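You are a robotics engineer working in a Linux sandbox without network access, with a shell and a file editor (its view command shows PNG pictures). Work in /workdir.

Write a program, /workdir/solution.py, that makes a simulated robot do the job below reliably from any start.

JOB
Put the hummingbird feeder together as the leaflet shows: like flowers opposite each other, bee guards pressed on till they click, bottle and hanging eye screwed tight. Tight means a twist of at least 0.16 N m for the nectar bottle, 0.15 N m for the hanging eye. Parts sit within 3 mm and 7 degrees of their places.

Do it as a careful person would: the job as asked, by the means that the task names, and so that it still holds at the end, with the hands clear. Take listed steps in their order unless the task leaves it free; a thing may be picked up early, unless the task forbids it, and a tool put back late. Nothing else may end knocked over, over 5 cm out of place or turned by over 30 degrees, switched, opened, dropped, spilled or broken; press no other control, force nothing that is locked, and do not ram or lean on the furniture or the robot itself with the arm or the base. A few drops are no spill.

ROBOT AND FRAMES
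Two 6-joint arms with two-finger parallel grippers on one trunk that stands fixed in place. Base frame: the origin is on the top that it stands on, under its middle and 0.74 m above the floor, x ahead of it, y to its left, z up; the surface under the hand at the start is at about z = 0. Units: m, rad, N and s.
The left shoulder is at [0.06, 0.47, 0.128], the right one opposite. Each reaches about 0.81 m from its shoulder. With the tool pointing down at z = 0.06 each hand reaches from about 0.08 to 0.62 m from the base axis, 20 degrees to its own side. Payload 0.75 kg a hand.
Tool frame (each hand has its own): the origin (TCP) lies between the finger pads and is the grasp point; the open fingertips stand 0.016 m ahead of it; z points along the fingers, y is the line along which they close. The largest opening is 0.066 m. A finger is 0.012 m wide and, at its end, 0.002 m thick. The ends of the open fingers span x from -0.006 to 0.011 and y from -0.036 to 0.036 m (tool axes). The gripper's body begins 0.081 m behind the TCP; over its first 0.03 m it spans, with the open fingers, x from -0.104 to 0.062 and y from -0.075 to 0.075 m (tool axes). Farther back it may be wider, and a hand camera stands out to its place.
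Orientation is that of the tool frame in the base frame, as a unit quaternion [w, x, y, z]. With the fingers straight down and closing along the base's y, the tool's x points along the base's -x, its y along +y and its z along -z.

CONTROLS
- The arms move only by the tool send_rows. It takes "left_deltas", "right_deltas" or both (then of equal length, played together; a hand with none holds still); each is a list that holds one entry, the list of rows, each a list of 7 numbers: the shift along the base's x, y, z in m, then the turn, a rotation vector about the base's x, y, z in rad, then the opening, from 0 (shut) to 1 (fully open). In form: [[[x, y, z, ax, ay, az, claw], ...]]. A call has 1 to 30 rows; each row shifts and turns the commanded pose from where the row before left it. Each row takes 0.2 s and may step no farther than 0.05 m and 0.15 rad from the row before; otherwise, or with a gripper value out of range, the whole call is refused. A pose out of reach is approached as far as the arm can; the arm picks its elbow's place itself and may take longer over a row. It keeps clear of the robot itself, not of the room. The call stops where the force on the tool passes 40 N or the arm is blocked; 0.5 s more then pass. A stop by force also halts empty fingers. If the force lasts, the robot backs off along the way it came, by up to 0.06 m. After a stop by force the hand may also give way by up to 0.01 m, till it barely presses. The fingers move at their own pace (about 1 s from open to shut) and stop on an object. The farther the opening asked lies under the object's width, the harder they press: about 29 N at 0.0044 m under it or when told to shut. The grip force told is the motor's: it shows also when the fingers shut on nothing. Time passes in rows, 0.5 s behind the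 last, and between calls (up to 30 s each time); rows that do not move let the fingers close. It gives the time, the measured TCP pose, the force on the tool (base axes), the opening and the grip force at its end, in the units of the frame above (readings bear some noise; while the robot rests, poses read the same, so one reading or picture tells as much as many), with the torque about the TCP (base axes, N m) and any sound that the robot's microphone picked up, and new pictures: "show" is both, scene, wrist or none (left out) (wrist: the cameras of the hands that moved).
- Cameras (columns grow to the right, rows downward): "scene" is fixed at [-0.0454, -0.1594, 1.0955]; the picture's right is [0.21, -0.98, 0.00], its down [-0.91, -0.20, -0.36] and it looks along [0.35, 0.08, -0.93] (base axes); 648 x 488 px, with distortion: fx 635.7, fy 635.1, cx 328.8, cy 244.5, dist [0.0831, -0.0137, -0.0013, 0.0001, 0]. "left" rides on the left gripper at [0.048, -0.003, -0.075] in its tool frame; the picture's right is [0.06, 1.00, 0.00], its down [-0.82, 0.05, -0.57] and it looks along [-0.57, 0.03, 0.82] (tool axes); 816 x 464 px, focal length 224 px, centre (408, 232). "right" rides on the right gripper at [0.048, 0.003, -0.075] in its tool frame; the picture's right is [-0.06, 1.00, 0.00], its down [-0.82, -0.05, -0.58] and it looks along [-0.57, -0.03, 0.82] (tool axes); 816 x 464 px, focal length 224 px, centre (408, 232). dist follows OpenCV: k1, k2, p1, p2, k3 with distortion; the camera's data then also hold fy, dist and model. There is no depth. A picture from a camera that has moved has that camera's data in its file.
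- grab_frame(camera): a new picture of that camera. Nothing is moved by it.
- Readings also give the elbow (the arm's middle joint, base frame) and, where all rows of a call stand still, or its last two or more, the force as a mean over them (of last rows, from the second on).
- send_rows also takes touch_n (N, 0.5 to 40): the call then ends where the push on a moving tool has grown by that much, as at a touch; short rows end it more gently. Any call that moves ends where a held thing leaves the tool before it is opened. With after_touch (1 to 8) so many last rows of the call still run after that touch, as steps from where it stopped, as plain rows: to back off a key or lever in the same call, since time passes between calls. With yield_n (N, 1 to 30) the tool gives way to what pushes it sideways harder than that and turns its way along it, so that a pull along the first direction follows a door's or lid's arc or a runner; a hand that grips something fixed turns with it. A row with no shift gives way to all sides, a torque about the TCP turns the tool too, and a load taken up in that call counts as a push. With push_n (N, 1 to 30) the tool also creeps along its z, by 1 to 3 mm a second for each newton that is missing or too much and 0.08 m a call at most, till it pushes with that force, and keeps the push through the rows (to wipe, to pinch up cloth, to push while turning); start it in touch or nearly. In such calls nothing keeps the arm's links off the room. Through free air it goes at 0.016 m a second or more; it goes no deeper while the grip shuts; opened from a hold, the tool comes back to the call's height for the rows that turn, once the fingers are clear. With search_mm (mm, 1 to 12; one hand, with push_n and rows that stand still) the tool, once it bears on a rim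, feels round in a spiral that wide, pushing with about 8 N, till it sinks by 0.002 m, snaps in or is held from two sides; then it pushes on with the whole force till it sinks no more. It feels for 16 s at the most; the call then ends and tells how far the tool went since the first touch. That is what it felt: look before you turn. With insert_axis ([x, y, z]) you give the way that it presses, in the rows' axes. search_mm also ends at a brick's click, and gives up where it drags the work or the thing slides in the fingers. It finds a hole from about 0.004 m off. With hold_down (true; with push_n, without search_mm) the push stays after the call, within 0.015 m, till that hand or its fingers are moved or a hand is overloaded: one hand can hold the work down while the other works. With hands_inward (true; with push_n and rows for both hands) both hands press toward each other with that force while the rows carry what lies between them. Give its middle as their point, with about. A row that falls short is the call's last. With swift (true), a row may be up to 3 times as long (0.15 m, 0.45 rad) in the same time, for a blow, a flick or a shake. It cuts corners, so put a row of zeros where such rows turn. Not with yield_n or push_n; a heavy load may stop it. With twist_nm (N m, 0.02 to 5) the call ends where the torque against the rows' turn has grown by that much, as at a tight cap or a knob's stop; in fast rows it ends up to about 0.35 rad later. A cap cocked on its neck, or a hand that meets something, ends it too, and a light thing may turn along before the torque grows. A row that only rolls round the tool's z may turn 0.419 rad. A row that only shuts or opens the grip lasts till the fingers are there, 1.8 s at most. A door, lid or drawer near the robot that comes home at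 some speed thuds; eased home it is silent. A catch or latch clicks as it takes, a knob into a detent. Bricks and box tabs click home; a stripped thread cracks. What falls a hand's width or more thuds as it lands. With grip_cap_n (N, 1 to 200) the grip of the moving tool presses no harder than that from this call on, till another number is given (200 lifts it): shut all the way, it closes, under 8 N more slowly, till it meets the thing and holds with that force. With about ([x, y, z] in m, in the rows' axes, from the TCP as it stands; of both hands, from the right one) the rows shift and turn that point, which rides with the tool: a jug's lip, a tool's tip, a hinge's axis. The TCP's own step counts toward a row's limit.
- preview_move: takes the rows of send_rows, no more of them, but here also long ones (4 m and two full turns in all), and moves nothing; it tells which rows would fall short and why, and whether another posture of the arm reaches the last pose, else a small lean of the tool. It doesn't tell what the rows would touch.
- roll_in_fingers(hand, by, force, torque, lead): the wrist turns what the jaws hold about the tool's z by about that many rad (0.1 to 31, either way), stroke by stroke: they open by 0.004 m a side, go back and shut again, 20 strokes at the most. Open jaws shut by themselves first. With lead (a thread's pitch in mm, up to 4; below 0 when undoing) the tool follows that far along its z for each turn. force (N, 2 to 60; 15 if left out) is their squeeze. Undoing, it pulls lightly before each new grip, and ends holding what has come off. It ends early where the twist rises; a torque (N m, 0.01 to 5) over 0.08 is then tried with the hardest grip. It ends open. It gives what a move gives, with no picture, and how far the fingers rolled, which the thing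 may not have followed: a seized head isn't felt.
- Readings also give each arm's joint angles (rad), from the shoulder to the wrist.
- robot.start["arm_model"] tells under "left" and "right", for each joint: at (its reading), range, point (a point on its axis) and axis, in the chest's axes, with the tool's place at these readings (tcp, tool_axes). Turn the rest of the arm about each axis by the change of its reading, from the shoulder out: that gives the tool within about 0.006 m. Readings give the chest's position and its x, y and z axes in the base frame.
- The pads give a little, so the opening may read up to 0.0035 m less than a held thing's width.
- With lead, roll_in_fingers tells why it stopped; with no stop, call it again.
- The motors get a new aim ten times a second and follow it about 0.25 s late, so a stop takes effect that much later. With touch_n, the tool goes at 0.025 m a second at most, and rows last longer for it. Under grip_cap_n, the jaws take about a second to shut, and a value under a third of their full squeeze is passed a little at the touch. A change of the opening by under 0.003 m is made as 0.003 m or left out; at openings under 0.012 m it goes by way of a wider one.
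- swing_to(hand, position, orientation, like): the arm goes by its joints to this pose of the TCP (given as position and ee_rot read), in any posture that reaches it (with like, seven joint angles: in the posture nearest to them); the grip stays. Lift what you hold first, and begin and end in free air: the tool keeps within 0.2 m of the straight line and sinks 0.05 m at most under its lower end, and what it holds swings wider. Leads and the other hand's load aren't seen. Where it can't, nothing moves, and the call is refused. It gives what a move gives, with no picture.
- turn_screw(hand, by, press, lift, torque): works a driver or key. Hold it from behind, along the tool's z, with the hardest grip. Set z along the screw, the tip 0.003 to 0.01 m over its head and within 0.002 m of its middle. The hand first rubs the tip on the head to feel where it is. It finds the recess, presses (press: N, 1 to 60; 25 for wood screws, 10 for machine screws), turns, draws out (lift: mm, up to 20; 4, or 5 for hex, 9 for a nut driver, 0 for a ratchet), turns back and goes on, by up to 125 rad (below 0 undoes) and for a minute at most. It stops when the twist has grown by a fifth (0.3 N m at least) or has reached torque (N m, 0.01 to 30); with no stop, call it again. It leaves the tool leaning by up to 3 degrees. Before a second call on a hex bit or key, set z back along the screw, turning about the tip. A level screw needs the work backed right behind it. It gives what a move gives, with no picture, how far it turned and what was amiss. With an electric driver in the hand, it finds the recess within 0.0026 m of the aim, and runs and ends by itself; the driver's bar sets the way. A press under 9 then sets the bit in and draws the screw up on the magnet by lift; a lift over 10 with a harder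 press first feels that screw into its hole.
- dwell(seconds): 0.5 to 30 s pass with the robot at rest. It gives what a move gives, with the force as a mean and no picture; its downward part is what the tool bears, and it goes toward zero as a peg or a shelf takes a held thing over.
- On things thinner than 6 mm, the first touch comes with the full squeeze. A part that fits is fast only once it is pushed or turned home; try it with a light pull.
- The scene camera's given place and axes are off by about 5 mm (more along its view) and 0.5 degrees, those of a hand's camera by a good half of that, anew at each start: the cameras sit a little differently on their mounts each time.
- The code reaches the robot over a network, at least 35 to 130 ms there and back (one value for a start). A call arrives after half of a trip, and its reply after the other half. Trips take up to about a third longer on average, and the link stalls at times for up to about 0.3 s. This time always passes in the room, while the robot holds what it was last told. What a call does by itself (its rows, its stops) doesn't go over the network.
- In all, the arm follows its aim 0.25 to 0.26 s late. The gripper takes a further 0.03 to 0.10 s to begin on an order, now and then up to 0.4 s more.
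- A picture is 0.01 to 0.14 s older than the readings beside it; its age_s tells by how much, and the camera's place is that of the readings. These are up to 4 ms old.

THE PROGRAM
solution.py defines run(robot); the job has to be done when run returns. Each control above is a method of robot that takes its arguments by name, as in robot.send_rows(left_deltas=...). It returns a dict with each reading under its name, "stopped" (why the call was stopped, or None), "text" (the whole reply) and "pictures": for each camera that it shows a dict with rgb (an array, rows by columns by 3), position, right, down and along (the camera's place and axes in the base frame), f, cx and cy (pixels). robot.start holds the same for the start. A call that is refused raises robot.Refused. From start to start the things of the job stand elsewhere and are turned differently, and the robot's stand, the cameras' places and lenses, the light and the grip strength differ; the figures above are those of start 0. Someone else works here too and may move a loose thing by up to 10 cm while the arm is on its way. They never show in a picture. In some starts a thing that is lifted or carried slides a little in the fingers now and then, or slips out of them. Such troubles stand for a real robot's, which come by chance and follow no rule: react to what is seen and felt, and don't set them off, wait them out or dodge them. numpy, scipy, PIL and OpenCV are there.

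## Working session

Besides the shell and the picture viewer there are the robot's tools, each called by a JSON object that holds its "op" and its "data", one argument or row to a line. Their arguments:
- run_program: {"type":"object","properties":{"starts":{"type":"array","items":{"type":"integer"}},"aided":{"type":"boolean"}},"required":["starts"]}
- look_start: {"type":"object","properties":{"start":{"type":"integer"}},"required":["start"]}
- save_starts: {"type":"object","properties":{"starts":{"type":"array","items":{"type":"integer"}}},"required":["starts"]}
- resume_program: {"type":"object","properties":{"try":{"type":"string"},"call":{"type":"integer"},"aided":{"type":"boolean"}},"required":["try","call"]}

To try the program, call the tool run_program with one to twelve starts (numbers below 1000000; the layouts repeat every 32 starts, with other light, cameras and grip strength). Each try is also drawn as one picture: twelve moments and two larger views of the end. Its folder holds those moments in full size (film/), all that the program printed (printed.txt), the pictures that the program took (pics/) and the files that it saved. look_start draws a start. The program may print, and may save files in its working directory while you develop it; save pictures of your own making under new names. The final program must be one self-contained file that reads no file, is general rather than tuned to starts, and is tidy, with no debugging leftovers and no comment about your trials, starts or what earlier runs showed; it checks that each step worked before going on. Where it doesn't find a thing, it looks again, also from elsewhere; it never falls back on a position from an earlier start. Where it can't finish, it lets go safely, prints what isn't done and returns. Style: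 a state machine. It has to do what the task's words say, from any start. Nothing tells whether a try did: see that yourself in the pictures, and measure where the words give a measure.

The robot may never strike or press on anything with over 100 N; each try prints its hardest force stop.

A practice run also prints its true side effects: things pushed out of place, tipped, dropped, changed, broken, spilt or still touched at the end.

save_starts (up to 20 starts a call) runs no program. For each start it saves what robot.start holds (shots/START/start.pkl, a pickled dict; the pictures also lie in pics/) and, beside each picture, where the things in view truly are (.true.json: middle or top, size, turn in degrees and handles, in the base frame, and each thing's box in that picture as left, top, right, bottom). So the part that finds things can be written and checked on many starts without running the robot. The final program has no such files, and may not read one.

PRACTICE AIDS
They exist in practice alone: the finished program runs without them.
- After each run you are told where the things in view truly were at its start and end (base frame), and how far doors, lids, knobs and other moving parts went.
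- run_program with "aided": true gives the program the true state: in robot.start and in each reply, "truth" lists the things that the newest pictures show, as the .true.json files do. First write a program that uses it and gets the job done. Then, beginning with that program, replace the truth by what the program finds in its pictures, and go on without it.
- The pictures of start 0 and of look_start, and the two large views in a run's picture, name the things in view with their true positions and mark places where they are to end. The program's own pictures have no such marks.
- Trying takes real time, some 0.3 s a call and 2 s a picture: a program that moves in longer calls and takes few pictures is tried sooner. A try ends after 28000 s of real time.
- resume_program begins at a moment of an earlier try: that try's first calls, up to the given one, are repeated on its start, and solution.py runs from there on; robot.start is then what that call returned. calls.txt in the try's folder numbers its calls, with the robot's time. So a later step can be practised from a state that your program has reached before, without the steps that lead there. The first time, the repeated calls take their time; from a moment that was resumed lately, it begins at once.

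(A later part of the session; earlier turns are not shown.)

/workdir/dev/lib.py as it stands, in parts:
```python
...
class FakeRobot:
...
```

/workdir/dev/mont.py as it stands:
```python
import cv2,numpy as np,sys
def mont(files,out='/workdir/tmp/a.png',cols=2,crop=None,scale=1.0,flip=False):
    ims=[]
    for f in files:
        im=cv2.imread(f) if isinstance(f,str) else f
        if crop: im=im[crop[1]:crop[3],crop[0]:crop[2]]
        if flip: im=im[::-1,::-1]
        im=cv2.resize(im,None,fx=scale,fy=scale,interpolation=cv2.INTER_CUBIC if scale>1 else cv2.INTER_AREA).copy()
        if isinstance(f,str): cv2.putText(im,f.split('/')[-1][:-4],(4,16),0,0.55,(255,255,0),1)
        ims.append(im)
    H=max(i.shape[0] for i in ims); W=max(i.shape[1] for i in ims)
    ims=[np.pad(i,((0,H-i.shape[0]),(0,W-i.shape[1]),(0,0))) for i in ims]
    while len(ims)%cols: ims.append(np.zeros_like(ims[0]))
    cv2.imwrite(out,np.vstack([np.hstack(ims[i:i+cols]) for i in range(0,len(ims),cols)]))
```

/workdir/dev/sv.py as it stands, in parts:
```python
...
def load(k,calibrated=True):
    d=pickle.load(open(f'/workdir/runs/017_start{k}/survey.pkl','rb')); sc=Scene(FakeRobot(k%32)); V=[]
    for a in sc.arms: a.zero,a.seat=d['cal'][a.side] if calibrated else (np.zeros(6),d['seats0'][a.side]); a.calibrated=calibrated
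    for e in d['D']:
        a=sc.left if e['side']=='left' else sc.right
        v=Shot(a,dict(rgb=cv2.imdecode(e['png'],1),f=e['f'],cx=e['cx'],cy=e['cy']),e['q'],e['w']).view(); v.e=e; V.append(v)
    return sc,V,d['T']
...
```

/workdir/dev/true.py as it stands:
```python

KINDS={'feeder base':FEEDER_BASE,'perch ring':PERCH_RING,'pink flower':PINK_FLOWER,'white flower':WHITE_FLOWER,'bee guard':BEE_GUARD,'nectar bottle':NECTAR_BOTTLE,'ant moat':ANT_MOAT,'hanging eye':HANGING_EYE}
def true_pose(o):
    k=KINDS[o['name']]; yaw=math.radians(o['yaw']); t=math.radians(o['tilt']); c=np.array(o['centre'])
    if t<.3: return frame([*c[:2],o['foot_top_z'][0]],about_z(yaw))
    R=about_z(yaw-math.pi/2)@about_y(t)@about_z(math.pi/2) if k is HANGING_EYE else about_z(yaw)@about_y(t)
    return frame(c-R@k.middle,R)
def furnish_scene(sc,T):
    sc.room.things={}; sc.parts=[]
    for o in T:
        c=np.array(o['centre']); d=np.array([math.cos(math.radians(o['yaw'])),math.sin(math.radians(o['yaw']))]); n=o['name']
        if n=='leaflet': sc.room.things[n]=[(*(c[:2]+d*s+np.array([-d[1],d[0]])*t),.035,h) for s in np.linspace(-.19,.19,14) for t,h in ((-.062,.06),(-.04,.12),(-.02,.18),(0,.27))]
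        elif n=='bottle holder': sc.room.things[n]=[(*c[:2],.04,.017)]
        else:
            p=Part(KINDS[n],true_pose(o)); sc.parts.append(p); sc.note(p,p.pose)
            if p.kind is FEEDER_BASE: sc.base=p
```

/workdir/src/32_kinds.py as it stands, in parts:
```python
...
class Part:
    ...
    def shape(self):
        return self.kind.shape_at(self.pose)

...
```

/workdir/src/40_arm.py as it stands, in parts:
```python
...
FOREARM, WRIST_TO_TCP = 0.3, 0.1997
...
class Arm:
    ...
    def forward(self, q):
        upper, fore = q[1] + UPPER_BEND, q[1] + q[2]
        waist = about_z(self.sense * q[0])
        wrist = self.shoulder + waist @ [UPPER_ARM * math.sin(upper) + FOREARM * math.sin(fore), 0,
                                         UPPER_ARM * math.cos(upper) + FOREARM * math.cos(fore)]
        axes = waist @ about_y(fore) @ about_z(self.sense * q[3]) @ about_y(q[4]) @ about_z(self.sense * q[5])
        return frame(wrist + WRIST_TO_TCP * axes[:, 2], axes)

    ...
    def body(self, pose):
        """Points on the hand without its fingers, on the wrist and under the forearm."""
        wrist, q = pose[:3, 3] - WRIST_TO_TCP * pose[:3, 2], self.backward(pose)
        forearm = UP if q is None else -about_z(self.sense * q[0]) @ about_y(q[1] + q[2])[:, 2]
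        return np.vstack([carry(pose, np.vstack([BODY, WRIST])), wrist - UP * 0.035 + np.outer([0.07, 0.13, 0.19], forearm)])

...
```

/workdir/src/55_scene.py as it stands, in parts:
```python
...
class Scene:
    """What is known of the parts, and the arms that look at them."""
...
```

```bash
cd /workdir; cat dev/mont.py; cat > dev/m.py <<'EOF'
import sys,cv2,numpy as np,glob
# m.py dir cols x0,y0,x1,y1 scale names...
d,cols,box,sc=sys.argv[1],int(sys.argv[2]),eval(sys.argv[3]),float(sys.argv[4]); ims=[]
for n in sys.argv[5:]:
    for f in sorted(glob.glob(f'{d}/{n}')):
        im=cv2.imread(f); im=im[box[1]:box[3],box[0]:box[2]] if box else im
        im=cv2.resize(im,None,fx=sc,fy=sc,interpolation=cv2.INTER_CUBIC if sc>1 else cv2.INTER_AREA); cv2.putText(im,f.split('/')[-1][:-4],(3,14),0,.5,(255,255,255),1); ims.append(im)
h,w=max(i.shape[0] for i in ims),max(i.shape[1] for i in ims); ims=[np.pad(i,((0,h-i.shape[0]),(0,w-i.shape[1]),(0,0))) for i in ims]
while len(ims)%cols: ims.append(np.zeros_like(ims[0]))
cv2.imwrite('/workdir/tmp/a.png',np.vstack([np.hstack(ims[i:i+cols]) for i in range(0,len(ims),cols)]))
EOF
python3 dev/m.py runs 3 330,220,700,520 1.25 019_start7/o0272_spout* 019_start7/o0272_yel* 019_start7/o0280* 019_start28/o0238_spout* 019_start28/o0245* 019_start28/o0326*; grep -A8 '^#273' runs/019_start7/texts.txt | cut -c1-200
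```

```text
import cv2,numpy as np,sys
def mont(files,out='/workdir/tmp/a.png',cols=2,crop=None,scale=1.0,flip=False):
    ims=[]
    for f in files:
        im=cv2.imread(f) if isinstance(f,str) else f
        if crop: im=im[crop[1]:crop[3],crop[0]:crop[2]]
        if flip: im=im[::-1,::-1]
        im=cv2.resize(im,None,fx=scale,fy=scale,interpolation=cv2.INTER_CUBIC if scale>1 else cv2.INTER_AREA).copy()
        if isinstance(f,str): cv2.putText(im,f.split('/')[-1][:-4],(4,16),0,0.55,(255,255,0),1)
        ims.append(im)
    H=max(i.shape[0] for i in ims); W=max(i.shape[1] for i in ims)
    ims=[np.pad(i,((0,H-i.shape[0]),(0,W-i.shape[1]),(0,0))) for i in ims]
    while len(ims)%cols: ims.append(np.zeros_like(ims[0]))
    cv2.imwrite(out,np.vstack([np.hstack(ims[i:i+cols]) for i in range(0,len(ims),cols)]))
#273 send_rows {'right_deltas': 8} [0.2182, -0.0331, 0.0754] [0.8, 2.0, 4.7] [-0.31, 0.02, 0.07] 0.0149 16.5 []
#274 send_rows {'right_deltas': 8} [0.2185, -0.0344, 0.0755] [1.4, 3.0, 6.5] [-0.3, -0.03, 0.05] 0.0149 17.1 []
#275 send_rows {'right_deltas': 5} [0.2198, -0.0338, 0.072] [2.5, 4.6, 11.8] [-0.35, 0.25, 0.0] 0.0149 17.1 []
#276 send_rows {'right_deltas': 1} [0.22, -0.0333, 0.0704] [3.4, 5.7, 14.4] [-0.35, 0.19, 0.01] 0.0149 16.7 []
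#277 send_rows {'right_deltas': 1} [0.2201, -0.0332, 0.0701] [2.5, 3.3, 14.7] [-0.39, 0.16, -0.02] 0.0149 17.0 []
#278 send_rows {'right_deltas': 1} [0.2202, -0.0331, 0.0701] [1.6, 3.7, 0.1] [-0.34, 0.04, 0.02] 0.0238 0.0 []
#279 send_rows {'right_deltas': 4} [0.2203, -0.0327, 0.0933] [1.2, -0.4, -8.7] [0.24, -0.17, 0.04] 0.0238 0.1 []
#280 grab_frame {'camera': 'right'} [0.2203, -0.0327, 0.0933] [1.2, -0.4, -8.7] [0.24, -0.17, 0.04] 0.0238 0.1 []
#281 send_rows {'left_deltas': 1} [0.2475, 0.4174, 0.2582] [0.5, -0.6, 1.5] [0.01, 0.04, -0.04] 0.0244 0.1 []
```

View /workdir/tmp/a.png

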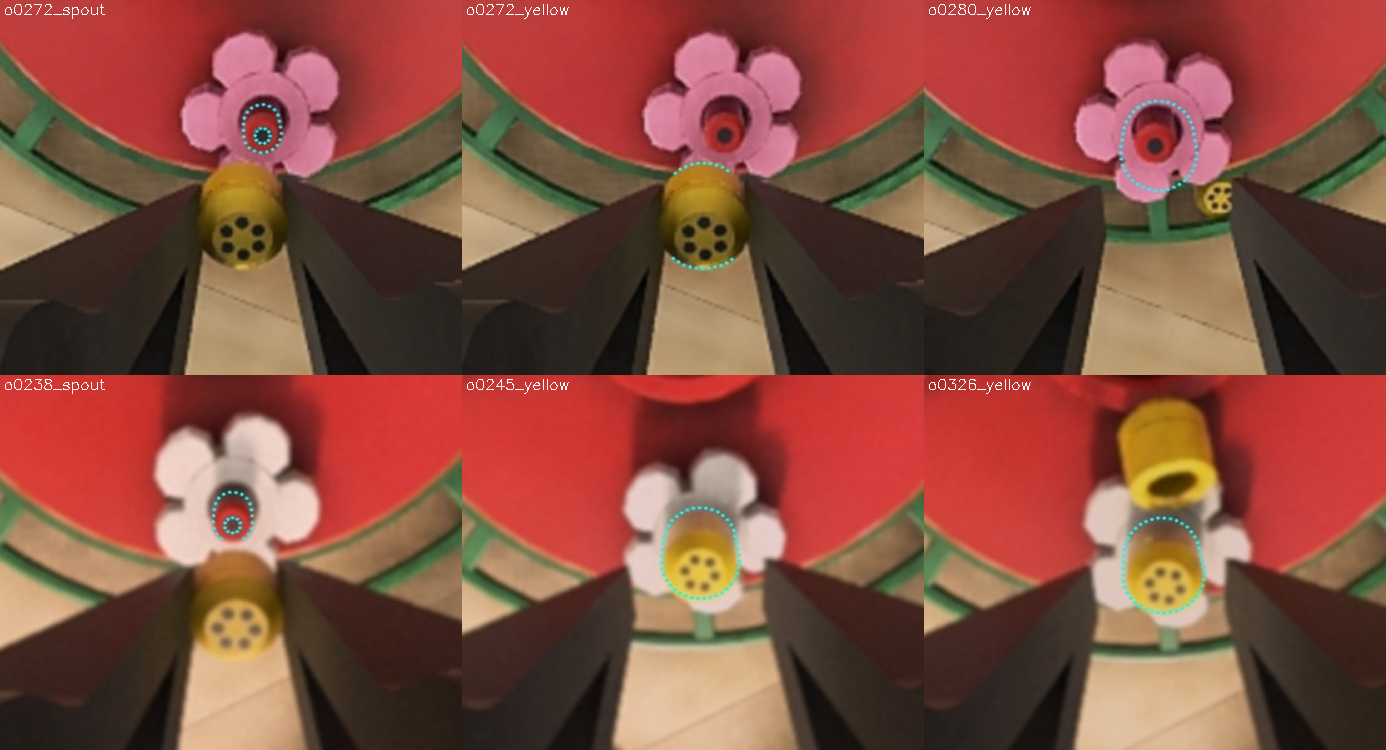

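```bash
cd /workdir; echo == 13; grep -A400 'TAKE bottle' runs/019_start13/log.txt | grep -v 'calibr' | head -150 | cut -c1-175
```

```text
== 13
#278 TAKE bottle right score 4.7 [ 438.  -386.7] -> [ 290. -285.   -0.] tilts 45 45
#280      fit glass 0.50/175 [-0.1 -0.1 -0.7] [-0.  -0.   0.2]
#280   seen [ 437.8 -387. ] T(438 -387 z-1 yaw128 tilt91)
#282      fit glass 0.46/215 [-0.2  0.  -1. ] [-0.1 -0.1 -0.2]
#282   seen [ 437.7 -386.8] T(438 -387 z-1 yaw128 tilt91)
#286      fit glass 0.55/264 [-0.7  0.1  1.2] [-0.8 -1.  -0.4]
#286   held [ 0.8  0.8 -2.1] w 0.0561 31.1 T(437 -387 z24 yaw116 tilt90)
#287    ! stopped in row 5 (right hand): the held thing left the tool; the commanded pose is now the measured one
#287 TROUBLE the right arm was stopped: stopped in row 5 (right hand): the held thing left the tool; the commanded pose is now the measured one
#317 survey bas(247 -90) bot(445 -401 lying) ant(411 -54) han(405 100 lying)
#317 TAKE bottle right score 4.7 [ 445.1 -401.8] -> [ 290. -285.   -0.] tilts 45 45
#319      fit glass 0.48/178 [-4.4 -1.6 -0.8] [-0.1 -0.  -1.6]
#319   seen [ 442.2 -402.2] T(444 -402 z-6 yaw-145 tilt91)
#321      fit glass 0.52/214 [ 1.   0.4 -1.2] [-0.1 -0.1  0.2]
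#321   seen [ 443.  -401.9] T(444 -402 z-6 yaw-145 tilt91)
#324     settled 2 [ 0.3 -0.3 -0.3]
#327      fit glass 0.55/265 [-0.6  0.3  0.6] [-0.8 -0.9 -0.3]
#327   held [-0.1  0.5 -1.6] w 0.0558 30.5 T(445 -400 z19 yaw-143 tilt90)
#329      fit glass 0.30/260 [ 0.8 -1.1  0.1] [-0.4 -0.4  0.1]
#333   let go [ 290.1 -282.2    4.5] [-4.7 -9.6 35.1]
#336      fit red 0.68/155 [-0.6 -2.1  0.1] [ 0.2  0.1 -0.5]
#336   seen [ 289.5 -284.3] T(290 -284 z0 yaw-69 tilt0)
#336 TAKE bottle right score 4.0 [ 289.5 -284.3] -> [247.5 -90.2  47. ] tilts 0 0
#338      fit red 0.70/93 [-0.4  1.1  0.6] [ 0.  -0.   1.8]
#338   seen [ 289.1 -283.2] T(290 -284 z0 yaw-69 tilt0)
#340      fit red 0.70/115 [ 0.2 -0.1  0.9] [ 0.  -0.  -1.1]
#340   seen [ 289.3 -283.3] T(290 -284 z0 yaw-69 tilt0)
#344      fit red 0.48/179 [-0.1  0.   0.5] [ 0.2  0.1 -0.1]
#344   held [ 0.6 -0.5 -1.9] w 0.0554 31.2 T(289 -285 z25 yaw-69 tilt0)
#347      fit red 0.63/182 [-0.6  0.3 -0. ] [0.1 0.2 0.1]
#347      fit base 1.00/102 [-0.4 -0.9  0.2] [-0.   0.   0.1]
#349     settled 2 [0.2 0.1 0.4]
#350      fit red 0.64/182 [-0.6  0.3 -0. ] [ 0.2  0.2 -0. ]
#350      fit base 1.00/101 [-0.1 -0.3  0.3] [-0.   0.   0.1]
#351   in [-1.1  2.  -3.6] [ 1.9  6.3 14.7]
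#352     bear 7 [246.7 -90.4 143.1] roll 2.40 lag -0.000 [-1.4 -0.1 10.1] -0.02 0.0554
#353     bear 7 [247.  -90.4 143. ] roll 2.78 lag 0.018 [-0.7 -0.4  9.1] 0.07 0.0554
#354     bear 0 [247.1 -90.7 143.1] roll 2.78 lag 0.006 [-4.4 -4.6 -3.4] -0.03 0.0554
#357     bear 0 [247.4 -90.7 143.5] roll -2.79 lag -0.006 [-3.5 -7.6 -3.8] -0.01 0.066
#359     bear 7 [247.5 -90.6 143.5] roll -2.80 lag -0.000 [ 3.4  5.2 14.5] 0.0 0.0558
#361     bear 7 [247.7 -89.5 140.3] roll 2.79 lag 0.013 [-0.2 -0.7  8.2] 0.05 0.0558
#362     bear 0 [247.6 -89.6 140.3] roll 2.78 lag 0.003 [1.3 6.7 5.2] -0.09 0.0558
#365     bear 0 [248.4 -90.5 139.9] roll -2.80 lag -0.001 [-1.1 -1.3 -1.6] -0.01 0.066
#367     bear 7 [248.3 -90.4 139.8] roll -2.81 lag 0.002 [ 3.   6.1 17. ] 0.0 0.0558
#369     bear 7 [248.1 -89.6 136.3] roll 2.78 lag 0.017 [-0.4 -1.2  9.7] 0.05 0.0558
#370     bear 0 [247.9 -89.6 136.2] roll 2.78 lag -0.003 [1.4 3.3 2.4] -0.07 0.0558
#373     bear 0 [248.2 -90.1 135.1] roll -2.80 lag 0.000 [2.6 2.8 2.1] 0.01 0.066
#375     bear 7 [248.2 -90.1 135. ] roll -2.80 lag 0.001 [-0.4  0.3 13.6] -0.02 0.0558
#377     bear 7 [248.3 -89.  131.6] roll 2.79 lag 0.010 [ 1.5  3.4 12.9] 0.0 0.0558
#378     bear 0 [248.1 -89.  131.5] roll 2.79 lag -0.003 [0.6 4.6 5.7] 0.0 0.0558
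#381     bear 0 [247.7 -89.5 129.5] roll -2.80 lag -0.003 [-0.8 -1.7 -0.7] -0.02 0.0656
#383     bear 7 [247.6 -90.  129.4] roll -2.80 lag 0.001 [ 1.9  5.3 18.3] -0.06 0.0558
#384    ! stopped in row 13 (right hand): the torque grew by the amount asked; the commanded pose is now the measured one
#384     bear 7 [247.7 -88.3 128.5] roll -1.19 lag 3.992 [0.2 1.7 0.8] -0.08 0.0558
#386     bear 14 [246.9 -89.6 128.1] roll -1.20 lag 0.004 [ 0.6  2.4 13. ] 0.01 0.0558
#387     bear 14 [246.9 -89.6 128.1] roll -1.20 lag 0.020 [-1.2 -3.5  9.8] 0.22 0.0558
#388     bear 14 [246.6 -89.8 128. ] roll -1.20 lag 0.031 [-1.6 -3.8 10.4] 0.27 0.0558
#389     bear 0 [247.  -90.6 128.4] roll -1.20 lag 0.002 [-1.3 -6.  -5. ] -0.02 0.0558
#389   let go [247.2 -89.9  29. ] [-1.3 -6.  -5. ]
#391 TROUBLE the bottle is not screwed tight
#421 survey bas(247 -91) ant(412 -55) han(405 100 lying)
#421 TAKE ant moat right score 3.5 [412.2 -55.3] -> [247.8 -91.8 175. ] tilts 0 0
#423      fit green 1.00/126 [ 1.1 -0.2 -0.2] [-0.  -0.   0.3]
#423   seen [413.3 -55.5] T(412 -55 z0 yaw-73 tilt0)
#425      fit green 1.00/156 [-0.3  0.4  0.4] [ 0.  -0.1 -0.5]
#425   seen [413.  -55.2] T(412 -55 z0 yaw-73 tilt0)
#429      fit green 0.99/144 [-0.1 -0.  -0.1] [-0.3  0.3 -0.1]
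#429   held [-0.2 -0.1 -3.2] w 0.0537 10.8 T(412 -57 z14 yaw-73 tilt1)
#432      fit green 0.89/144 [-0.   0.2  0.2] [1.2 0.2 0.1]
#432      fit cap 1.00/95 [-0.5 -0.7  0.4] [-0.  0.  0.]
#435     settled 3 [ 0.  -0.1 -0.1]
#436   in [-0.4 -0.2 -8.4] [1.1 0.9 6.1]
#437   let go [246.8 -92.  156.5] [0.2 0.8 4.3]
#440      fit green 0.89/159 [-1.1  0.1  0.3] [ 0.4 -0.  -0.6]
#440   ON ant moat T(246 -93 z156 yaw10 tilt0) T(247 -94 z0 yaw82 tilt0)
#440 TAKE hanging eye left score 3.5 [405.4 100.5] -> [  80.6 -163.4    1. ] tilts 39 61
#443      fit black 0.98/134 [ 0.5 -0.1 -2.1] [-0.1 -0.   0.4]
#443   seen [405.7 100.4] T(404 101 z-9 yaw-172 tilt104)
#445      fit black 0.97/164 [-0.   0.3 -3.5] [-0.2 -0.   0.1]
#445   seen [405.6 100.7] T(404 101 z-9 yaw-172 tilt104)
#449      fit black 1.00/157 [-0.4  0.5 -2.7] [-1.6 -0.4 -0.1]
#449   held [-2.9  0.3  0.7] w 0.0326 24.2 T(402 102 z8 yaw-171 tilt103)
#452      fit black 0.38/157 [ 0.  -0.3 -0.3] [ 1.1 -1.  -0.3]
#453   let go [  81.2 -163.    -0.2] [-0.5 -3.2  4.5]
#456      fit black 0.47/158 [-1.7 -5.  -2.2] [ 0.  -0.  -9.3]
#456   seen [  79.5 -168.1] T(80 -163 z0 yaw-20 tilt0)
#456 TAKE hanging eye right score 3.7 [  79.5 -168.1] -> [247.8 -91.8 175. ] tilts 0 0
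#459      fit black 0.72/88 [ 2.3  7.1 -0.3] [-0.  -0.   7.8]
#459   seen [  81.8 -160.9] T(80 -163 z0 yaw-20 tilt0)
#461      fit black 0.78/91 [-1.6  0.6 -0.3] [-0.  -0.  -0.3]
#461   seen [  80.2 -160.4] T(80 -163 z0 yaw-20 tilt0)
#465      fit black 0.18/33 [ 0.7  0.3 -0.4] [-0.2 -0.5 -0.1]
#465   held [ 0.9  0.  -2.1] w 0.0051 31.1 T(81 -163 z23 yaw-22 tilt0)
#467      fit black 0.78/37 [ 1.2  0.4 -1.6] [ 0.8 -1.9  0.1]
#467      fit stud 0.71/17 [ 0.2 -1.1  0. ] [ 0.  0. -0.]
#469     settled 2 [ 0.3 -0.6 -0.2]
#470   in [-0.  -0.1 -2.6] [ 7.4 13.5  5.9]
#471     bear 7 [247.5 -92.9 210.6] roll 0.66 lag -0.001 [0.2 2.5 9.5] -0.02 0.0031
#472     bear 7 [247.1 -93.2 210.5] roll 2.79 lag 0.010 [-0.6 -1.3 11.1] 0.04 0.0031
#473     bear 0 [247.1 -93.2 210.6] roll 2.79 lag 0.002 [1.4 2.4 3.2] -0.01 0.0031
#475     bear 0 [248.7 -93.4 211.5] roll -0.35 lag 0.000 [0.5 4.3 2.1] -0.03 0.0456
#477     bear 7 [248.6 -93.2 211.2] roll -0.35 lag -0.001 [ 4.2  5.8 17. ] -0.04 0.0037
#478     bear 7 [248.3 -93.5 210.5] roll 2.78 lag 0.011 [-0.3 -4.   8.1] 0.07 0.0037
#479     bear 0 [248.4 -93.6 210.5] roll 2.78 lag -0.001 [-2.2 -3.7 -0.1] 0.0 0.0037
#481     bear 0 [249.4 -93.4 211.4] roll -0.36 lag -0.009 [2.7 3.1 0.8] -0.06 0.0462
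#483     bear 7 [248.5 -93.7 211.4] roll -0.37 lag 0.000 [-0.1 -3.4  7.6] 0.07 0.0037
#484     bear 7 [246.7 -92.8 210.1] roll 2.77 lag 0.007 [-0.2 -0.6 10.8] 0.05 0.0037
#485     bear 0 [246.8 -92.8 210.2] roll 2.77 lag -0.003 [-1.5 -1.7 -0.9] -0.01 0.0037
#487     bear 0 [249.4 -92.8 211.5] roll -0.36 lag -0.012 [4.8 9.2 5. ] -0.03 0.0466
#489     bear 7 [248.4 -93.4 211.1] roll -0.37 lag 0.000 [ 1.1 -0.7  8.1] 0.01 0.0037
#490     bear 7 [247.8 -92.9 209.5] roll 2.76 lag 0.009 [ 0.5  3.2 11.9] 0.06 0.0037
#491     bear 0 [248.4 -92.6 209.4] roll 2.76 lag -0.000 [4.7 9.8 5.8] -0.09 0.0037
#493     bear 0 [249.3 -92.8 212. ] roll -0.37 lag -0.010 [1.6 1.2 0.5] -0.05 0.0462
#495     bear 7 [247.9 -92.6 211.5] roll -0.37 lag 0.001 [-0.2 -0.3  5.3] -0.01 0.0037
#496     bear 7 [247.2 -92.6 210.2] roll 2.76 lag 0.007 [ 2.7  6.7 15.1] 0.06 0.0034
#497     bear 0 [248.9 -92.  210.2] roll 2.77 lag -0.005 [ 3.1  3.8 -1.2] 0.03 0.0034
#499     bear 0 [248.3 -93.6 211.9] roll -0.37 lag -0.014 [-2.9 -7.6 -6.8] 0.03 0.0462
#501     bear 7 [248.4 -93.5 212. ] roll -0.37 lag -0.004 [-0.6 -5.5  2.9] 0.08 0.0061
#502     bear 7 [248.3 -91.5 211.2] roll 2.76 lag 0.005 [0.9 1.  6.7] 0.05 0.0061
#503     bear 0 [248.4 -91.6 211.2] roll 2.77 lag -0.005 [4.3 9.9 3.4] 0.01 0.0061
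#505     bear 0 [248.9 -93.6 214.9] roll -0.36 lag -0.015 [3.  2.5 1.7] -0.05 0.0459
#507     bear 7 [248.2 -93.9 214.8] roll -0.36 lag -0.005 [-3.2 -9.3  2.1] 0.08 0.0058
#508     bear 7 [248.6 -93.3 214.7] roll 2.77 lag 0.002 [ 2.5  5.7 15.6] 0.05 0.0054
#509     bear 0 [248.6 -93.  214.8] roll 2.78 lag -0.006 [-0.5  0.2 -2.5] 0.05 0.0054
#511     bear 0 [248.9 -93.9 219.4] roll -0.36 lag -0.012 [0.5 0.4 1. ] -0.05 0.0456
#513     bear 7 [247.1 -93.4 219.2] roll -0.36 lag -0.002 [ -4.4 -10.7  -0.6] 0.07 0.0061
#514     bear 7 [247.9 -92.  218.6] roll 2.78 lag 0.001 [0.1 2.4 9.4] 0.01 0.0061
#515     bear 0 [248.3 -92.  218.7] roll 2.79 lag -0.005 [2.8 5.2 0. ] 0.02 0.0061
#517     bear 0 [248.9 -93.4 222.7] roll -0.34 lag -0.021 [ 1.4 -0.1 -0.5] -0.01 0.0459
#519     bear 7 [248.  -93.8 222.7] roll -0.35 lag -0.002 [ -4.6 -10.9   0.5] 0.03 0.0061
#520     bear 7 [247.8 -92.5 222. ] roll 2.79 lag 0.000 [ 4.9  9.  14.8] 0.06 0.0061
#521     bear 0 [248.7 -92.9 222.5] roll 2.80 lag -0.008 [-0.1 -1.4 -4.7] 0.0 0.0061
#523     bear 0 [249.1 -93.7 228.9] roll -0.33 lag -0.020 [ 0.1 -0.1  0.7] 0.0 0.0459
#524 TROUBLE the fingers do not hold the hanging eye rightly
#553 survey bas(207 -99)
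#555 survey bas(207 -99) han(151 -489)
#555 TROUBLE neither hand can take the hanging eye
#584 survey bas(207 -101) han(154 503)
#584 TROUBLE neither hand can take the hanging eye
#613 survey bas(206 -99) han(153 506)
#613 TROUBLE neither hand can take the hanging eye
#642 survey bas(206 -99) han(153 508)
#642 TROUBLE neither hand can take the hanging eye
#671 survey bas(209 -105) han(152 -486)
#671 TROUBLE neither hand can take the hanging eye
#700 survey bas(207 -100) han(151 -480)
#700 TROUBLE neither hand can take the hanging eye
#704 end 106.642546003
```

```bash
cd /workdir; echo == 3; grep -A400 'TAKE bottle' runs/019_start3/log.txt | grep -v 'calibr' | head -110 | cut -c1-215; grep -l search_mm dev/*.py
```

```text
== 3
#292 TAKE bottle right score 4.0 [ 369.9 -288.5] -> [243.  -74.2  47. ] tilts 0 0
#294      fit red 0.59/92 [-1.6  1.7  0.8] [ 0.  -0.   3.4]
#294   seen [ 368.3 -286.7] T(368 -287 z5 yaw-78 tilt0)
#296      fit red 0.48/115 [ 0.3 -0.1  1. ] [ 0.  -0.  -4.5]
#296   seen [ 368.6 -286.8] T(368 -287 z5 yaw-78 tilt0)
#300      fit red 0.62/189 [-0.1 -0.3  0.5] [ 0.  -0.1  0.1]
#300   held [-0.4 -0.2 -1.4] w 0.0559 26.2 T(368 -286 z29 yaw-78 tilt0)
#302      fit red 0.60/188 [-0.4  0.2 -0.1] [ 0.1  0.1 -0. ]
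#302      fit base 1.00/108 [-0.  -0.5 -0.1] [-0.  -0.  -0.1]
#306     settled 4 [-0.1 -0.   0.3]
#307      fit red 0.61/188 [-0.5  0.2 -0.1] [0.1 0.2 0.1]
#307      fit base 1.00/107 [-0.2 -0.4 -0.2] [-0.  -0.   0.2]
#308   in [ 0.3  1.2 -3.5] [ 3.6  8.7 13.1]
#309     bear 7 [243.5 -74.2 142.7] roll -1.93 lag 0.001 [-2.5 -5.5  6.2] -0.03 0.0559
#311     bear 7 [244.1 -73.8 140.3] roll 2.78 lag 0.015 [ 5.2 12.  18.7] 0.09 0.0559
#312     bear 0 [244.1 -73.8 140.4] roll 2.79 lag -0.001 [-2.2 -3.2 -1.3] -0.06 0.0559
#315     bear 0 [244.1 -73.7 140.1] roll -2.79 lag -0.009 [2.8 6.2 2.2] -0.04 0.0657
#317     bear 7 [243.9 -73.7 140. ] roll -2.80 lag -0.000 [ 1.   0.6 10.4] -0.03 0.0559
#319     bear 7 [244.1 -73.9 137. ] roll 2.79 lag 0.010 [ 5.   9.3 19.6] 0.07 0.0559
#320     bear 0 [244.  -73.8 137.1] roll 2.79 lag -0.002 [ 0.3 -0.4  2.1] -0.02 0.0559
#323     bear 0 [243.7 -74.  136.6] roll -2.79 lag -0.014 [2.6 4.1 3. ] 0.01 0.0659
#325     bear 7 [244.1 -73.6 136.3] roll -2.79 lag 0.000 [ 2.2  4.3 17.1] 0.01 0.0559
#327     bear 7 [244.5 -73.5 133.1] roll 2.79 lag 0.009 [ 1.7  5.1 14.7] 0.06 0.0559
#328     bear 0 [244.3 -73.5 133.1] roll 2.80 lag -0.005 [ 4.8 12.1  8.9] -0.01 0.0559
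#331     bear 0 [243.9 -73.3 132.7] roll -2.79 lag -0.013 [-1.1 -1.   1.2] 0.02 0.0657
#333     bear 7 [244.  -73.4 132.5] roll -2.79 lag -0.002 [-0.4  0.5 14.3] 0.1 0.0556
#334    ! stopped in row 23 (right hand): the torque grew by the amount asked; the commanded pose is now the measured one
#334     bear 7 [245.  -74.2 131. ] roll 0.20 lag 2.596 [-0.4 -2.7  0.1] -0.14 0.0556
#336     bear 14 [245.  -74.3 130.9] roll 0.20 lag 0.000 [ 3.6  4.8 19. ] 0.05 0.0556
#337     bear 14 [245.  -74.4 130.8] roll 0.20 lag 0.016 [ 2.6  6.4 20.2] 0.12 0.0556
#338     bear 14 [245.  -74.4 130.8] roll 0.20 lag 0.029 [ 2.7  5.1 19.4] 0.32 0.0556
#339     bear 14 [245.  -74.5 130.8] roll 0.21 lag 0.033 [ 2.9  5.3 18.8] 0.32 0.0556
#340     bear 0 [244.9 -74.6 131. ] roll 0.21 lag 0.002 [-2.1 -3.1  0. ] 0.06 0.0556
#340   let go [245.8 -73.7  31.2] [-2.1 -3.1  0. ]
#342 TAKE ant moat right score 3.8 [ 423.4 -421.1] -> [243.3 -74.4 175. ] tilts 0 0
#344      fit green 0.98/123 [ 0.7 -0.3 -1.8] [0.  0.1 0.4]
#344   seen [ 424.1 -421.5] T(423 -421 z0 yaw-88 tilt0)
#346      fit green 0.90/150 [ 0.2 -0.1 -1.9] [0.  0.2 2.2]
#346   seen [ 424.3 -421.6] T(423 -421 z0 yaw-88 tilt0)
#350      fit green 0.80/146 [ 0.  -0.4 -1.5] [ 0.2  1.6 -0. ]
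#350   held [ 0.6 -0.4  0.1] w 0.0536 13.1 T(423 -425 z23 yaw-87 tilt0)
#352      fit green 0.90/147 [ 0.  -0.1  2.1] [-1.  -0.2  0. ]
#352      fit cap 0.97/100 [ 1.3 -0.1  0.3] [-0.  0.  0.]
#354     settled 2 [ 0.4 -0.5  0.5]
#355   in [-1.1  0.4 -8.4] [2.3 3.6 7.4]
#356   let go [243.8 -74.4 158.7] [2.  3.7 7.4]
#359      fit green 0.91/158 [0.4 0.3 0.4] [ 0.5 -0.4  0.1]
#359   ON ant moat T(245 -74 z156 yaw-161 tilt0) T(245 -74 z0 yaw74 tilt0)
#359 TAKE hanging eye left score 2.6 [336.9 158.6] -> [ 165.7 -234.9    3.3] tilts 24 64
#362      fit black 0.92/138 [ 0.7 -0.6 -1.7] [0.1 0.1 0.9]
#362   seen [337.9 158.3] T(340 158 z-9 yaw52 tilt104)
#364      fit black 0.85/185 [ 0.1 -0.6 -2.5] [0.1 0.1 0.2]
#364   seen [338.  157.7] T(340 158 z-9 yaw52 tilt104)
#368      fit black 0.95/172 [ 0.1 -0.1 -1.5] [ 0.5  1.  -0.3]
#368   held [-0.1  0.   0.5] w 0.0325 26.7 T(339 157 z13 yaw51 tilt104)
#371      fit black 0.73/172 [ 0.6 -0.4 -0. ] [ 0.5 -0.2 -0.2]
#372    ! left hand out of reach, approached as far as the arm can: row 5 (row 5: the arm would meet the robot's body; short by 0.003 m and 0.0 rad)
#372 TROUBLE the left arm was stopped: out of reach
#377      fit black 0.98/166 [-0.1 -0.  -0.1] [-0.5 -0.8  0.3]
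#379   let go [321.4 171.   13.9] [-5.4  7.9  2.4]
#411 survey bas(246 -73) han(338 156 lying)
#411 TAKE hanging eye left score 2.5 [338.6 156.2] -> [ 183.9 -238.7    1. ] tilts 34 66
#414      fit black 0.93/135 [ 1.   0.1 -2.2] [0.1 0.1 0.7]
#414   seen [339.8 156.5] T(343 155 z-10 yaw52 tilt104)
#416      fit black 0.73/188 [ 0.6 -0.5 -2.4] [ 0.1  0.1 -0.1]
#416   seen [340.4 156. ] T(343 155 z-10 yaw52 tilt104)
#419     settled 2 [-0.8 -1.  -0.4]
#422      fit black 0.90/164 [-0.1  0.3 -1.8] [ 0.8  1.5 -0.4]
#422   held [-1.8  0.1  0.8] w 0.0325 25.9 T(341 153 z10 yaw50 tilt104)
#425      fit black 0.48/165 [ 0.1 -0.1  0. ] [ 0.7  0.2 -0.1]
#426   let go [ 183.4 -237.8   -1.1] [-0.2  6.4  6.1]
#428    ! left hand out of reach, approached as far as the arm can: row 4 (row 4: the arm would meet the robot's body; short by 0.004 m and 0.0 rad)
#428 TROUBLE the left arm was stopped: out of reach
#428 TROUBLE swing_to was refused: it found no way there; nothing moved
#428 TROUBLE swing_to was refused: it found no way there; nothing moved
#428 TROUBLE swing_to was refused: it found no way there; nothing moved
#428 TROUBLE swing_to was refused: it found no way there; nothing moved
#428 TROUBLE swing_to was refused: it found no way there; nothing moved
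#428 TROUBLE swing_to was refused: it found no way there; nothing moved
#428 TROUBLE swing_to was refused: it found no way there; nothing moved
#428 TROUBLE swing_to was refused: it found no way there; nothing moved
#428 end 43.772401931
```

View /workdir/runs/019_start13/film.png

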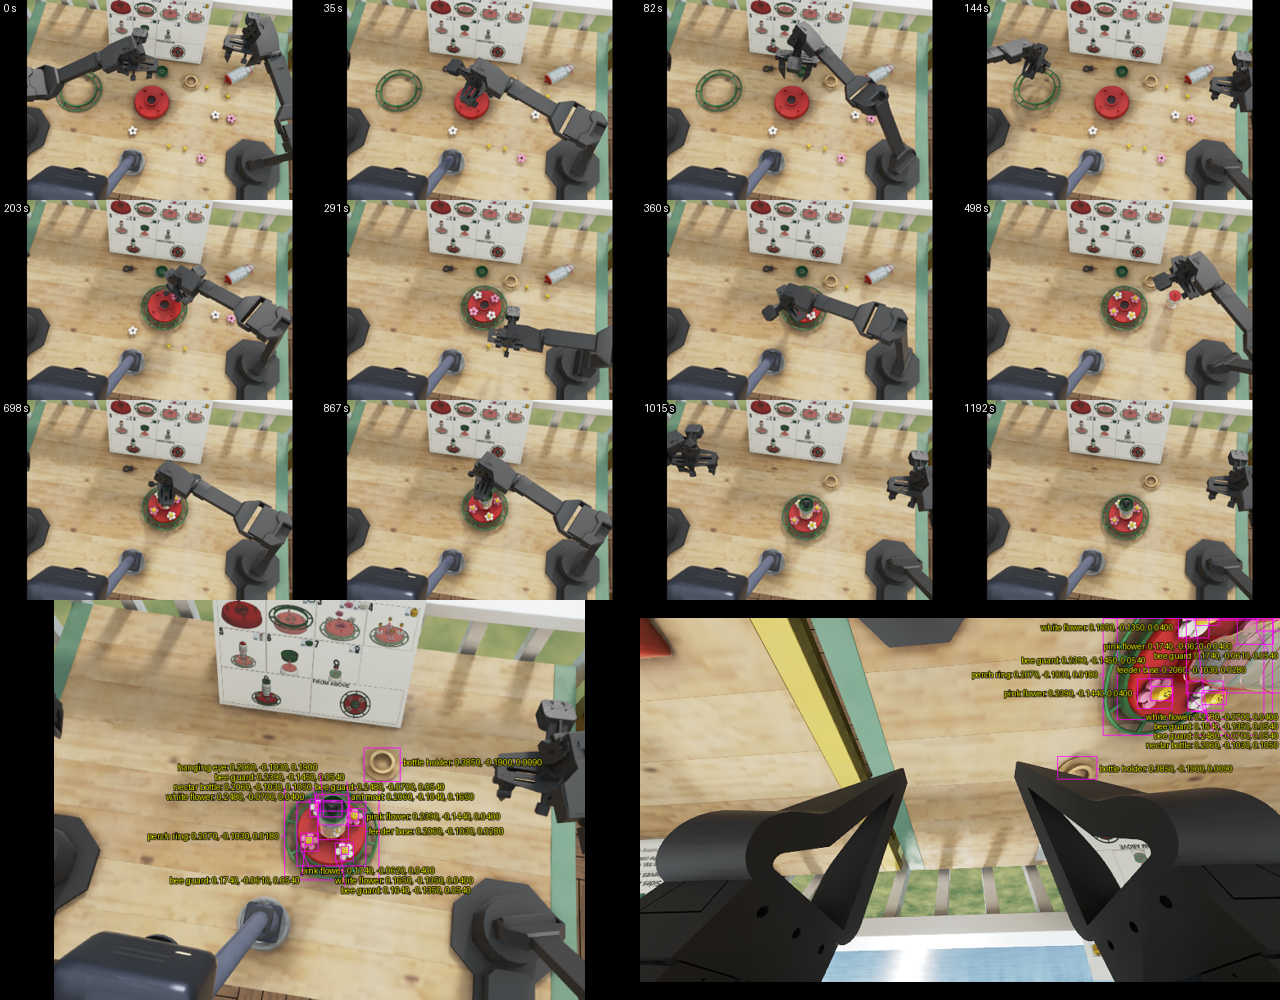

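View /workdir/runs/019_start3/film.png

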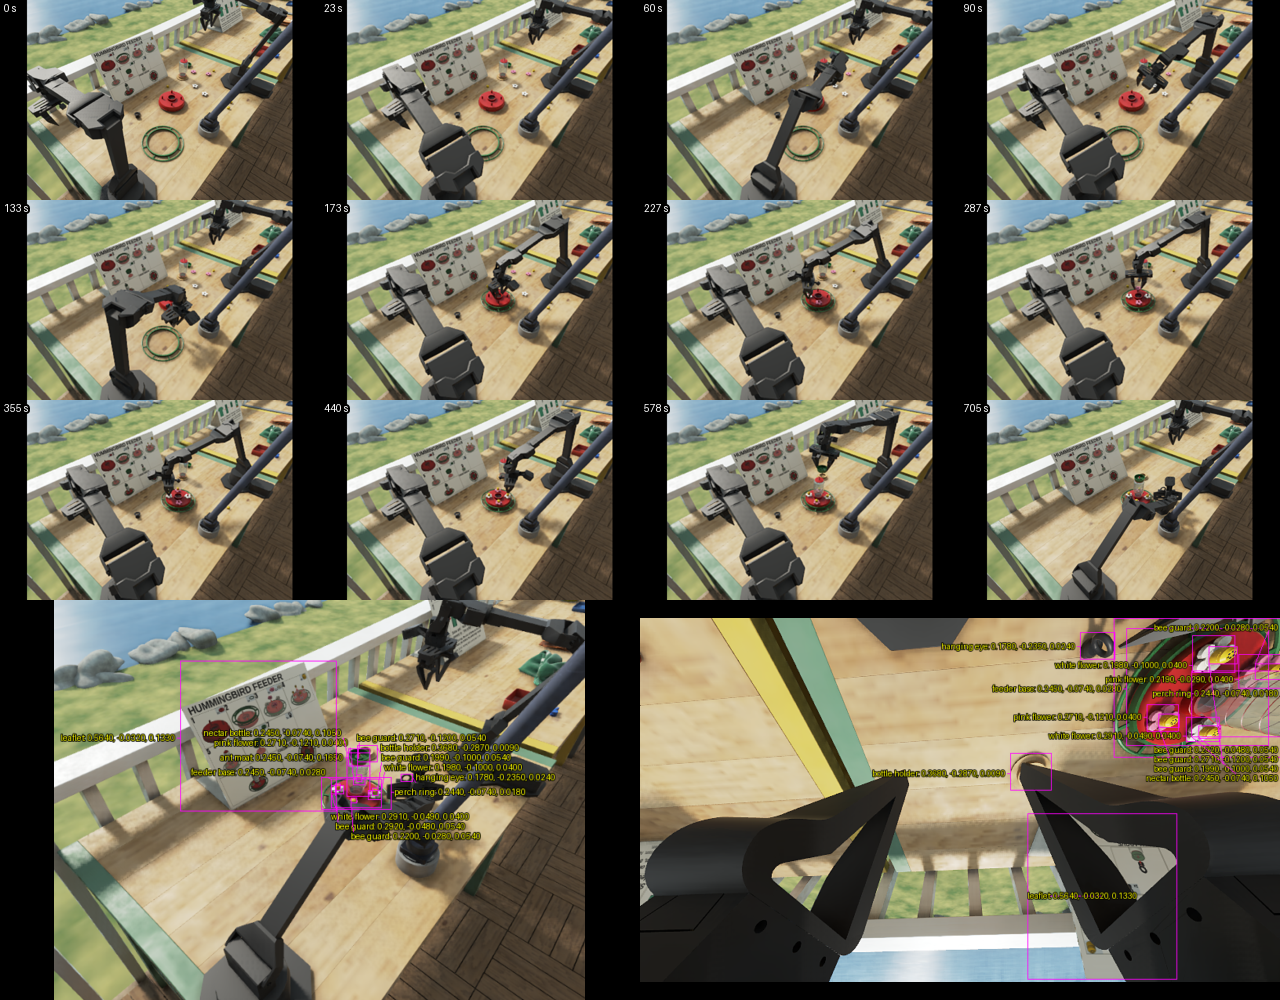

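```bash
cd /workdir/dev; export OMP_NUM_THREADS=1; python3 - <<'EOF'
from lib import *
sc=Scene(FakeRobot(3)); R=pickle.load(open('../runs/019_start3/rec.pkl','rb'))['REC']; a=sc.left
for r in R:
    if r['n'] in (370,372,374,377,378,379,424,426,427,428):
        P=a.forward(r['q']); B=a.body(P); d=np.hypot(B[:,0]+.0,B[:,1]); k=d.argmin(); w=P[:3,3]-WRIST_TO_TCP*P[:3,2]
        print(r['n'],r['side'],P[:3,3],'wrist',w,'min',d.min().round(3),k,len(B),B[k], 'q',r['q'].round(2))
for s in (3,7,13,28):
    R=pickle.load(open(f'../runs/019_start{s}/rec.pkl','rb'))['REC']; sc=Scene(FakeRobot(s)); m=[]
    for r in R:
        a=getattr(sc,r['side']); B=a.body(a.forward(r['q'])); m.append(np.hypot(B[:,0],B[:,1]).min())
    print(s,np.sort(m)[:12].round(3))
EOF
grep -B2 -A3 'out of reach' ../runs/019_start3/texts.txt | cut -c1-330; python3 -c "
import pickle;s=pickle.load(open('/workdir/shots/3/start.pkl','rb'));print(s['text'][:1500])"
```

```text
370 left [ 0.1426 -0.2447  0.0688] wrist [ 0.034  -0.0955  0.1451] min 0.047 53 56 [ 0.0371 -0.0295  0.1332] q [ 1.62  0.99  0.92 -1.36  0.63  1.59]
372 left [ 0.1379 -0.2435  0.0596] wrist [ 0.0303 -0.0928  0.1344] min 0.044 53 56 [ 0.0337 -0.0276  0.1245] q [ 1.62  0.99  0.95 -1.42  0.62  1.66]
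374 left [ 0.1404 -0.2415  0.0751] wrist [ 0.0311 -0.0924  0.1507] min 0.043 53 56 [ 0.0345 -0.0265  0.139 ] q [ 1.62  0.96  0.95 -1.37  0.64  1.6 ]
378 left [0.3542 0.1439 0.0164] wrist [0.3989 0.0915 0.2038] min 0.311 15 56 [0.2984 0.0861 0.0998] q [ 0.84  0.67  1.31 -0.01  1.51  0.15]
379 left [0.3546 0.1428 0.0151] wrist [0.3985 0.0906 0.2028] min 0.31 15 56 [0.2984 0.0853 0.0984] q [ 0.84  0.68  1.31 -0.01  1.5   0.15]
424 left [ 0.1491 -0.2368  0.056 ] wrist [ 0.0404 -0.0867  0.1304] min 0.048 53 56 [ 0.0426 -0.0224  0.1229] q [ 1.61  0.97  1.   -1.47  0.61  1.7 ]
426 left [ 0.1472 -0.2388  0.0393] wrist [ 0.0402 -0.0859  0.1106] min 0.048 53 56 [ 0.0425 -0.0227  0.1055] q [ 1.61  1.    1.01 -1.56  0.6   1.8 ]
427 left [ 0.1463 -0.2395  0.0385] wrist [ 0.0406 -0.0859  0.11  ] min 0.048 53 56 [ 0.0428 -0.0227  0.105 ] q [ 1.61  1.01  1.01 -1.57  0.59  1.8 ]
428 left [ 0.1312 -0.2253  0.0388] wrist [ 0.0253 -0.0725  0.1117] min 0.031 53 56 [ 0.0292 -0.0109  0.1097] q [ 1.63  0.95  1.11 -1.61  0.62  1.87]
3 [0.031 0.043 0.044 0.047 0.048 0.048 0.048 0.051 0.058 0.06  0.073 0.073]
7 [0.051 0.055 0.057 0.057 0.058 0.058 0.059 0.061 0.061 0.061 0.061 0.061]
13 [0.054 0.055 0.055 0.056 0.056 0.057 0.058 0.061 0.062 0.063 0.063 0.072]
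28 [0.035 0.036 0.036 0.037 0.037 0.038 0.039 0.039 0.039 0.039 0.069 0.075]
#370 send_rows {'left_deltas': 2} [0.1426, -0.2447, 0.0688] [-1.8, -6.2, 3.2] [0.07, -0.03, 0.34] 0.0325 26.3 []
#371 grab_frame {'camera': 'left'} [0.1426, -0.2447, 0.0688] [-1.8, -6.2, 3.2] [0.07, -0.03, 0.34] 0.0325 26.3 []
#372 send_rows {'left_deltas': 7} [0.1379, -0.2435, 0.0596] [-0.2, -5.9, 3.5] [0.04, 0.0, 0.18] 0.0325 25.9 ["left hand out of reach, approached as far as the arm can: row 5 (row 5: the arm would meet the robot's body; short by 0.003 m and 0.0 rad)"]
#373 swing_to {'hand': 'left'} [0.138, -0.2431, 0.0581] [-1.4, -15.7, -3.3] [-0.01, -0.05, 0.03] 0.0325 26.3 []
#374 send_rows {'left_deltas': 4} [0.1404, -0.2415, 0.0751] [1.4, 3.5, -5.3] [-0.07, 0.1, -0.29] 0.0325 26.6 []
#375 send_rows {'left_deltas': 30} [0.4582, 0.0705, 0.2147] [3.4, -4.6, 5.4] [-0.15, -0.23, -0.03] 0.0325 26.2 []
--
#426 send_rows {'left_deltas': 5} [0.1472, -0.2388, 0.0393] [-0.2, 6.4, 6.1] [0.07, -0.09, 0.29] 0.0325 25.7 []
#427 send_rows {'left_deltas': 1} [0.1463, -0.2395, 0.0385] [-1.3, 0.2, 3.7] [0.02, -0.05, 0.34] 0.0416 0.1 []
#428 send_rows {'left_deltas': 4} [0.1312, -0.2253, 0.0388] [-0.1, -22.7, -8.1] [0.07, 0.2, -0.25] 0.0416 0.1 ["left hand out of reach, approached as far as the arm can: row 4 (row 4: the arm would meet the robot's body; short by 0.004 m and 0.0 rad)"]
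t: 0.0
left_position: [0.3956, 0.4707, 0.2041]
left_ee_rot: [-0.005, 0.001, 1.0, 0.0]
left_wrist_force: [0.2, -0.5, -0.2]
left_ft_torque: [0.0, 0.09, 0.01]
left_gripper_width: 0.0659
left_grip_force: 0.0
left_joint angles: [-0.002, -0.068, 0.0, 1.73, 0.0, 1.491, -0.005]
left_elbow: [0.0991, 0.4701, 0.431]
right_position: [0.308, -0.414, 0.3194]
right_ee_rot: [-0.004, 0.0, 1.0, -0.001]
right_wrist_force: [0.0, 0.4, 0.0]
right_ft_torque: [0.03, -0.03, -0.02]
right_gripper_width: 0.0659
right_grip_force: 0.0
right_joint angles: [0.22, -0.3, 0.0, 1.576, 0.0, 1.873, 0.22]
right_elbow: [0.0291, -0.4769, 0.432]
chest position: [0.0, 0.0001, 0.1281]
chest axes: [[1.0, 0.0004, 0.0], [-0.0004, 1.0, 0.0], [0.0, 0.0, 1.0]]
```

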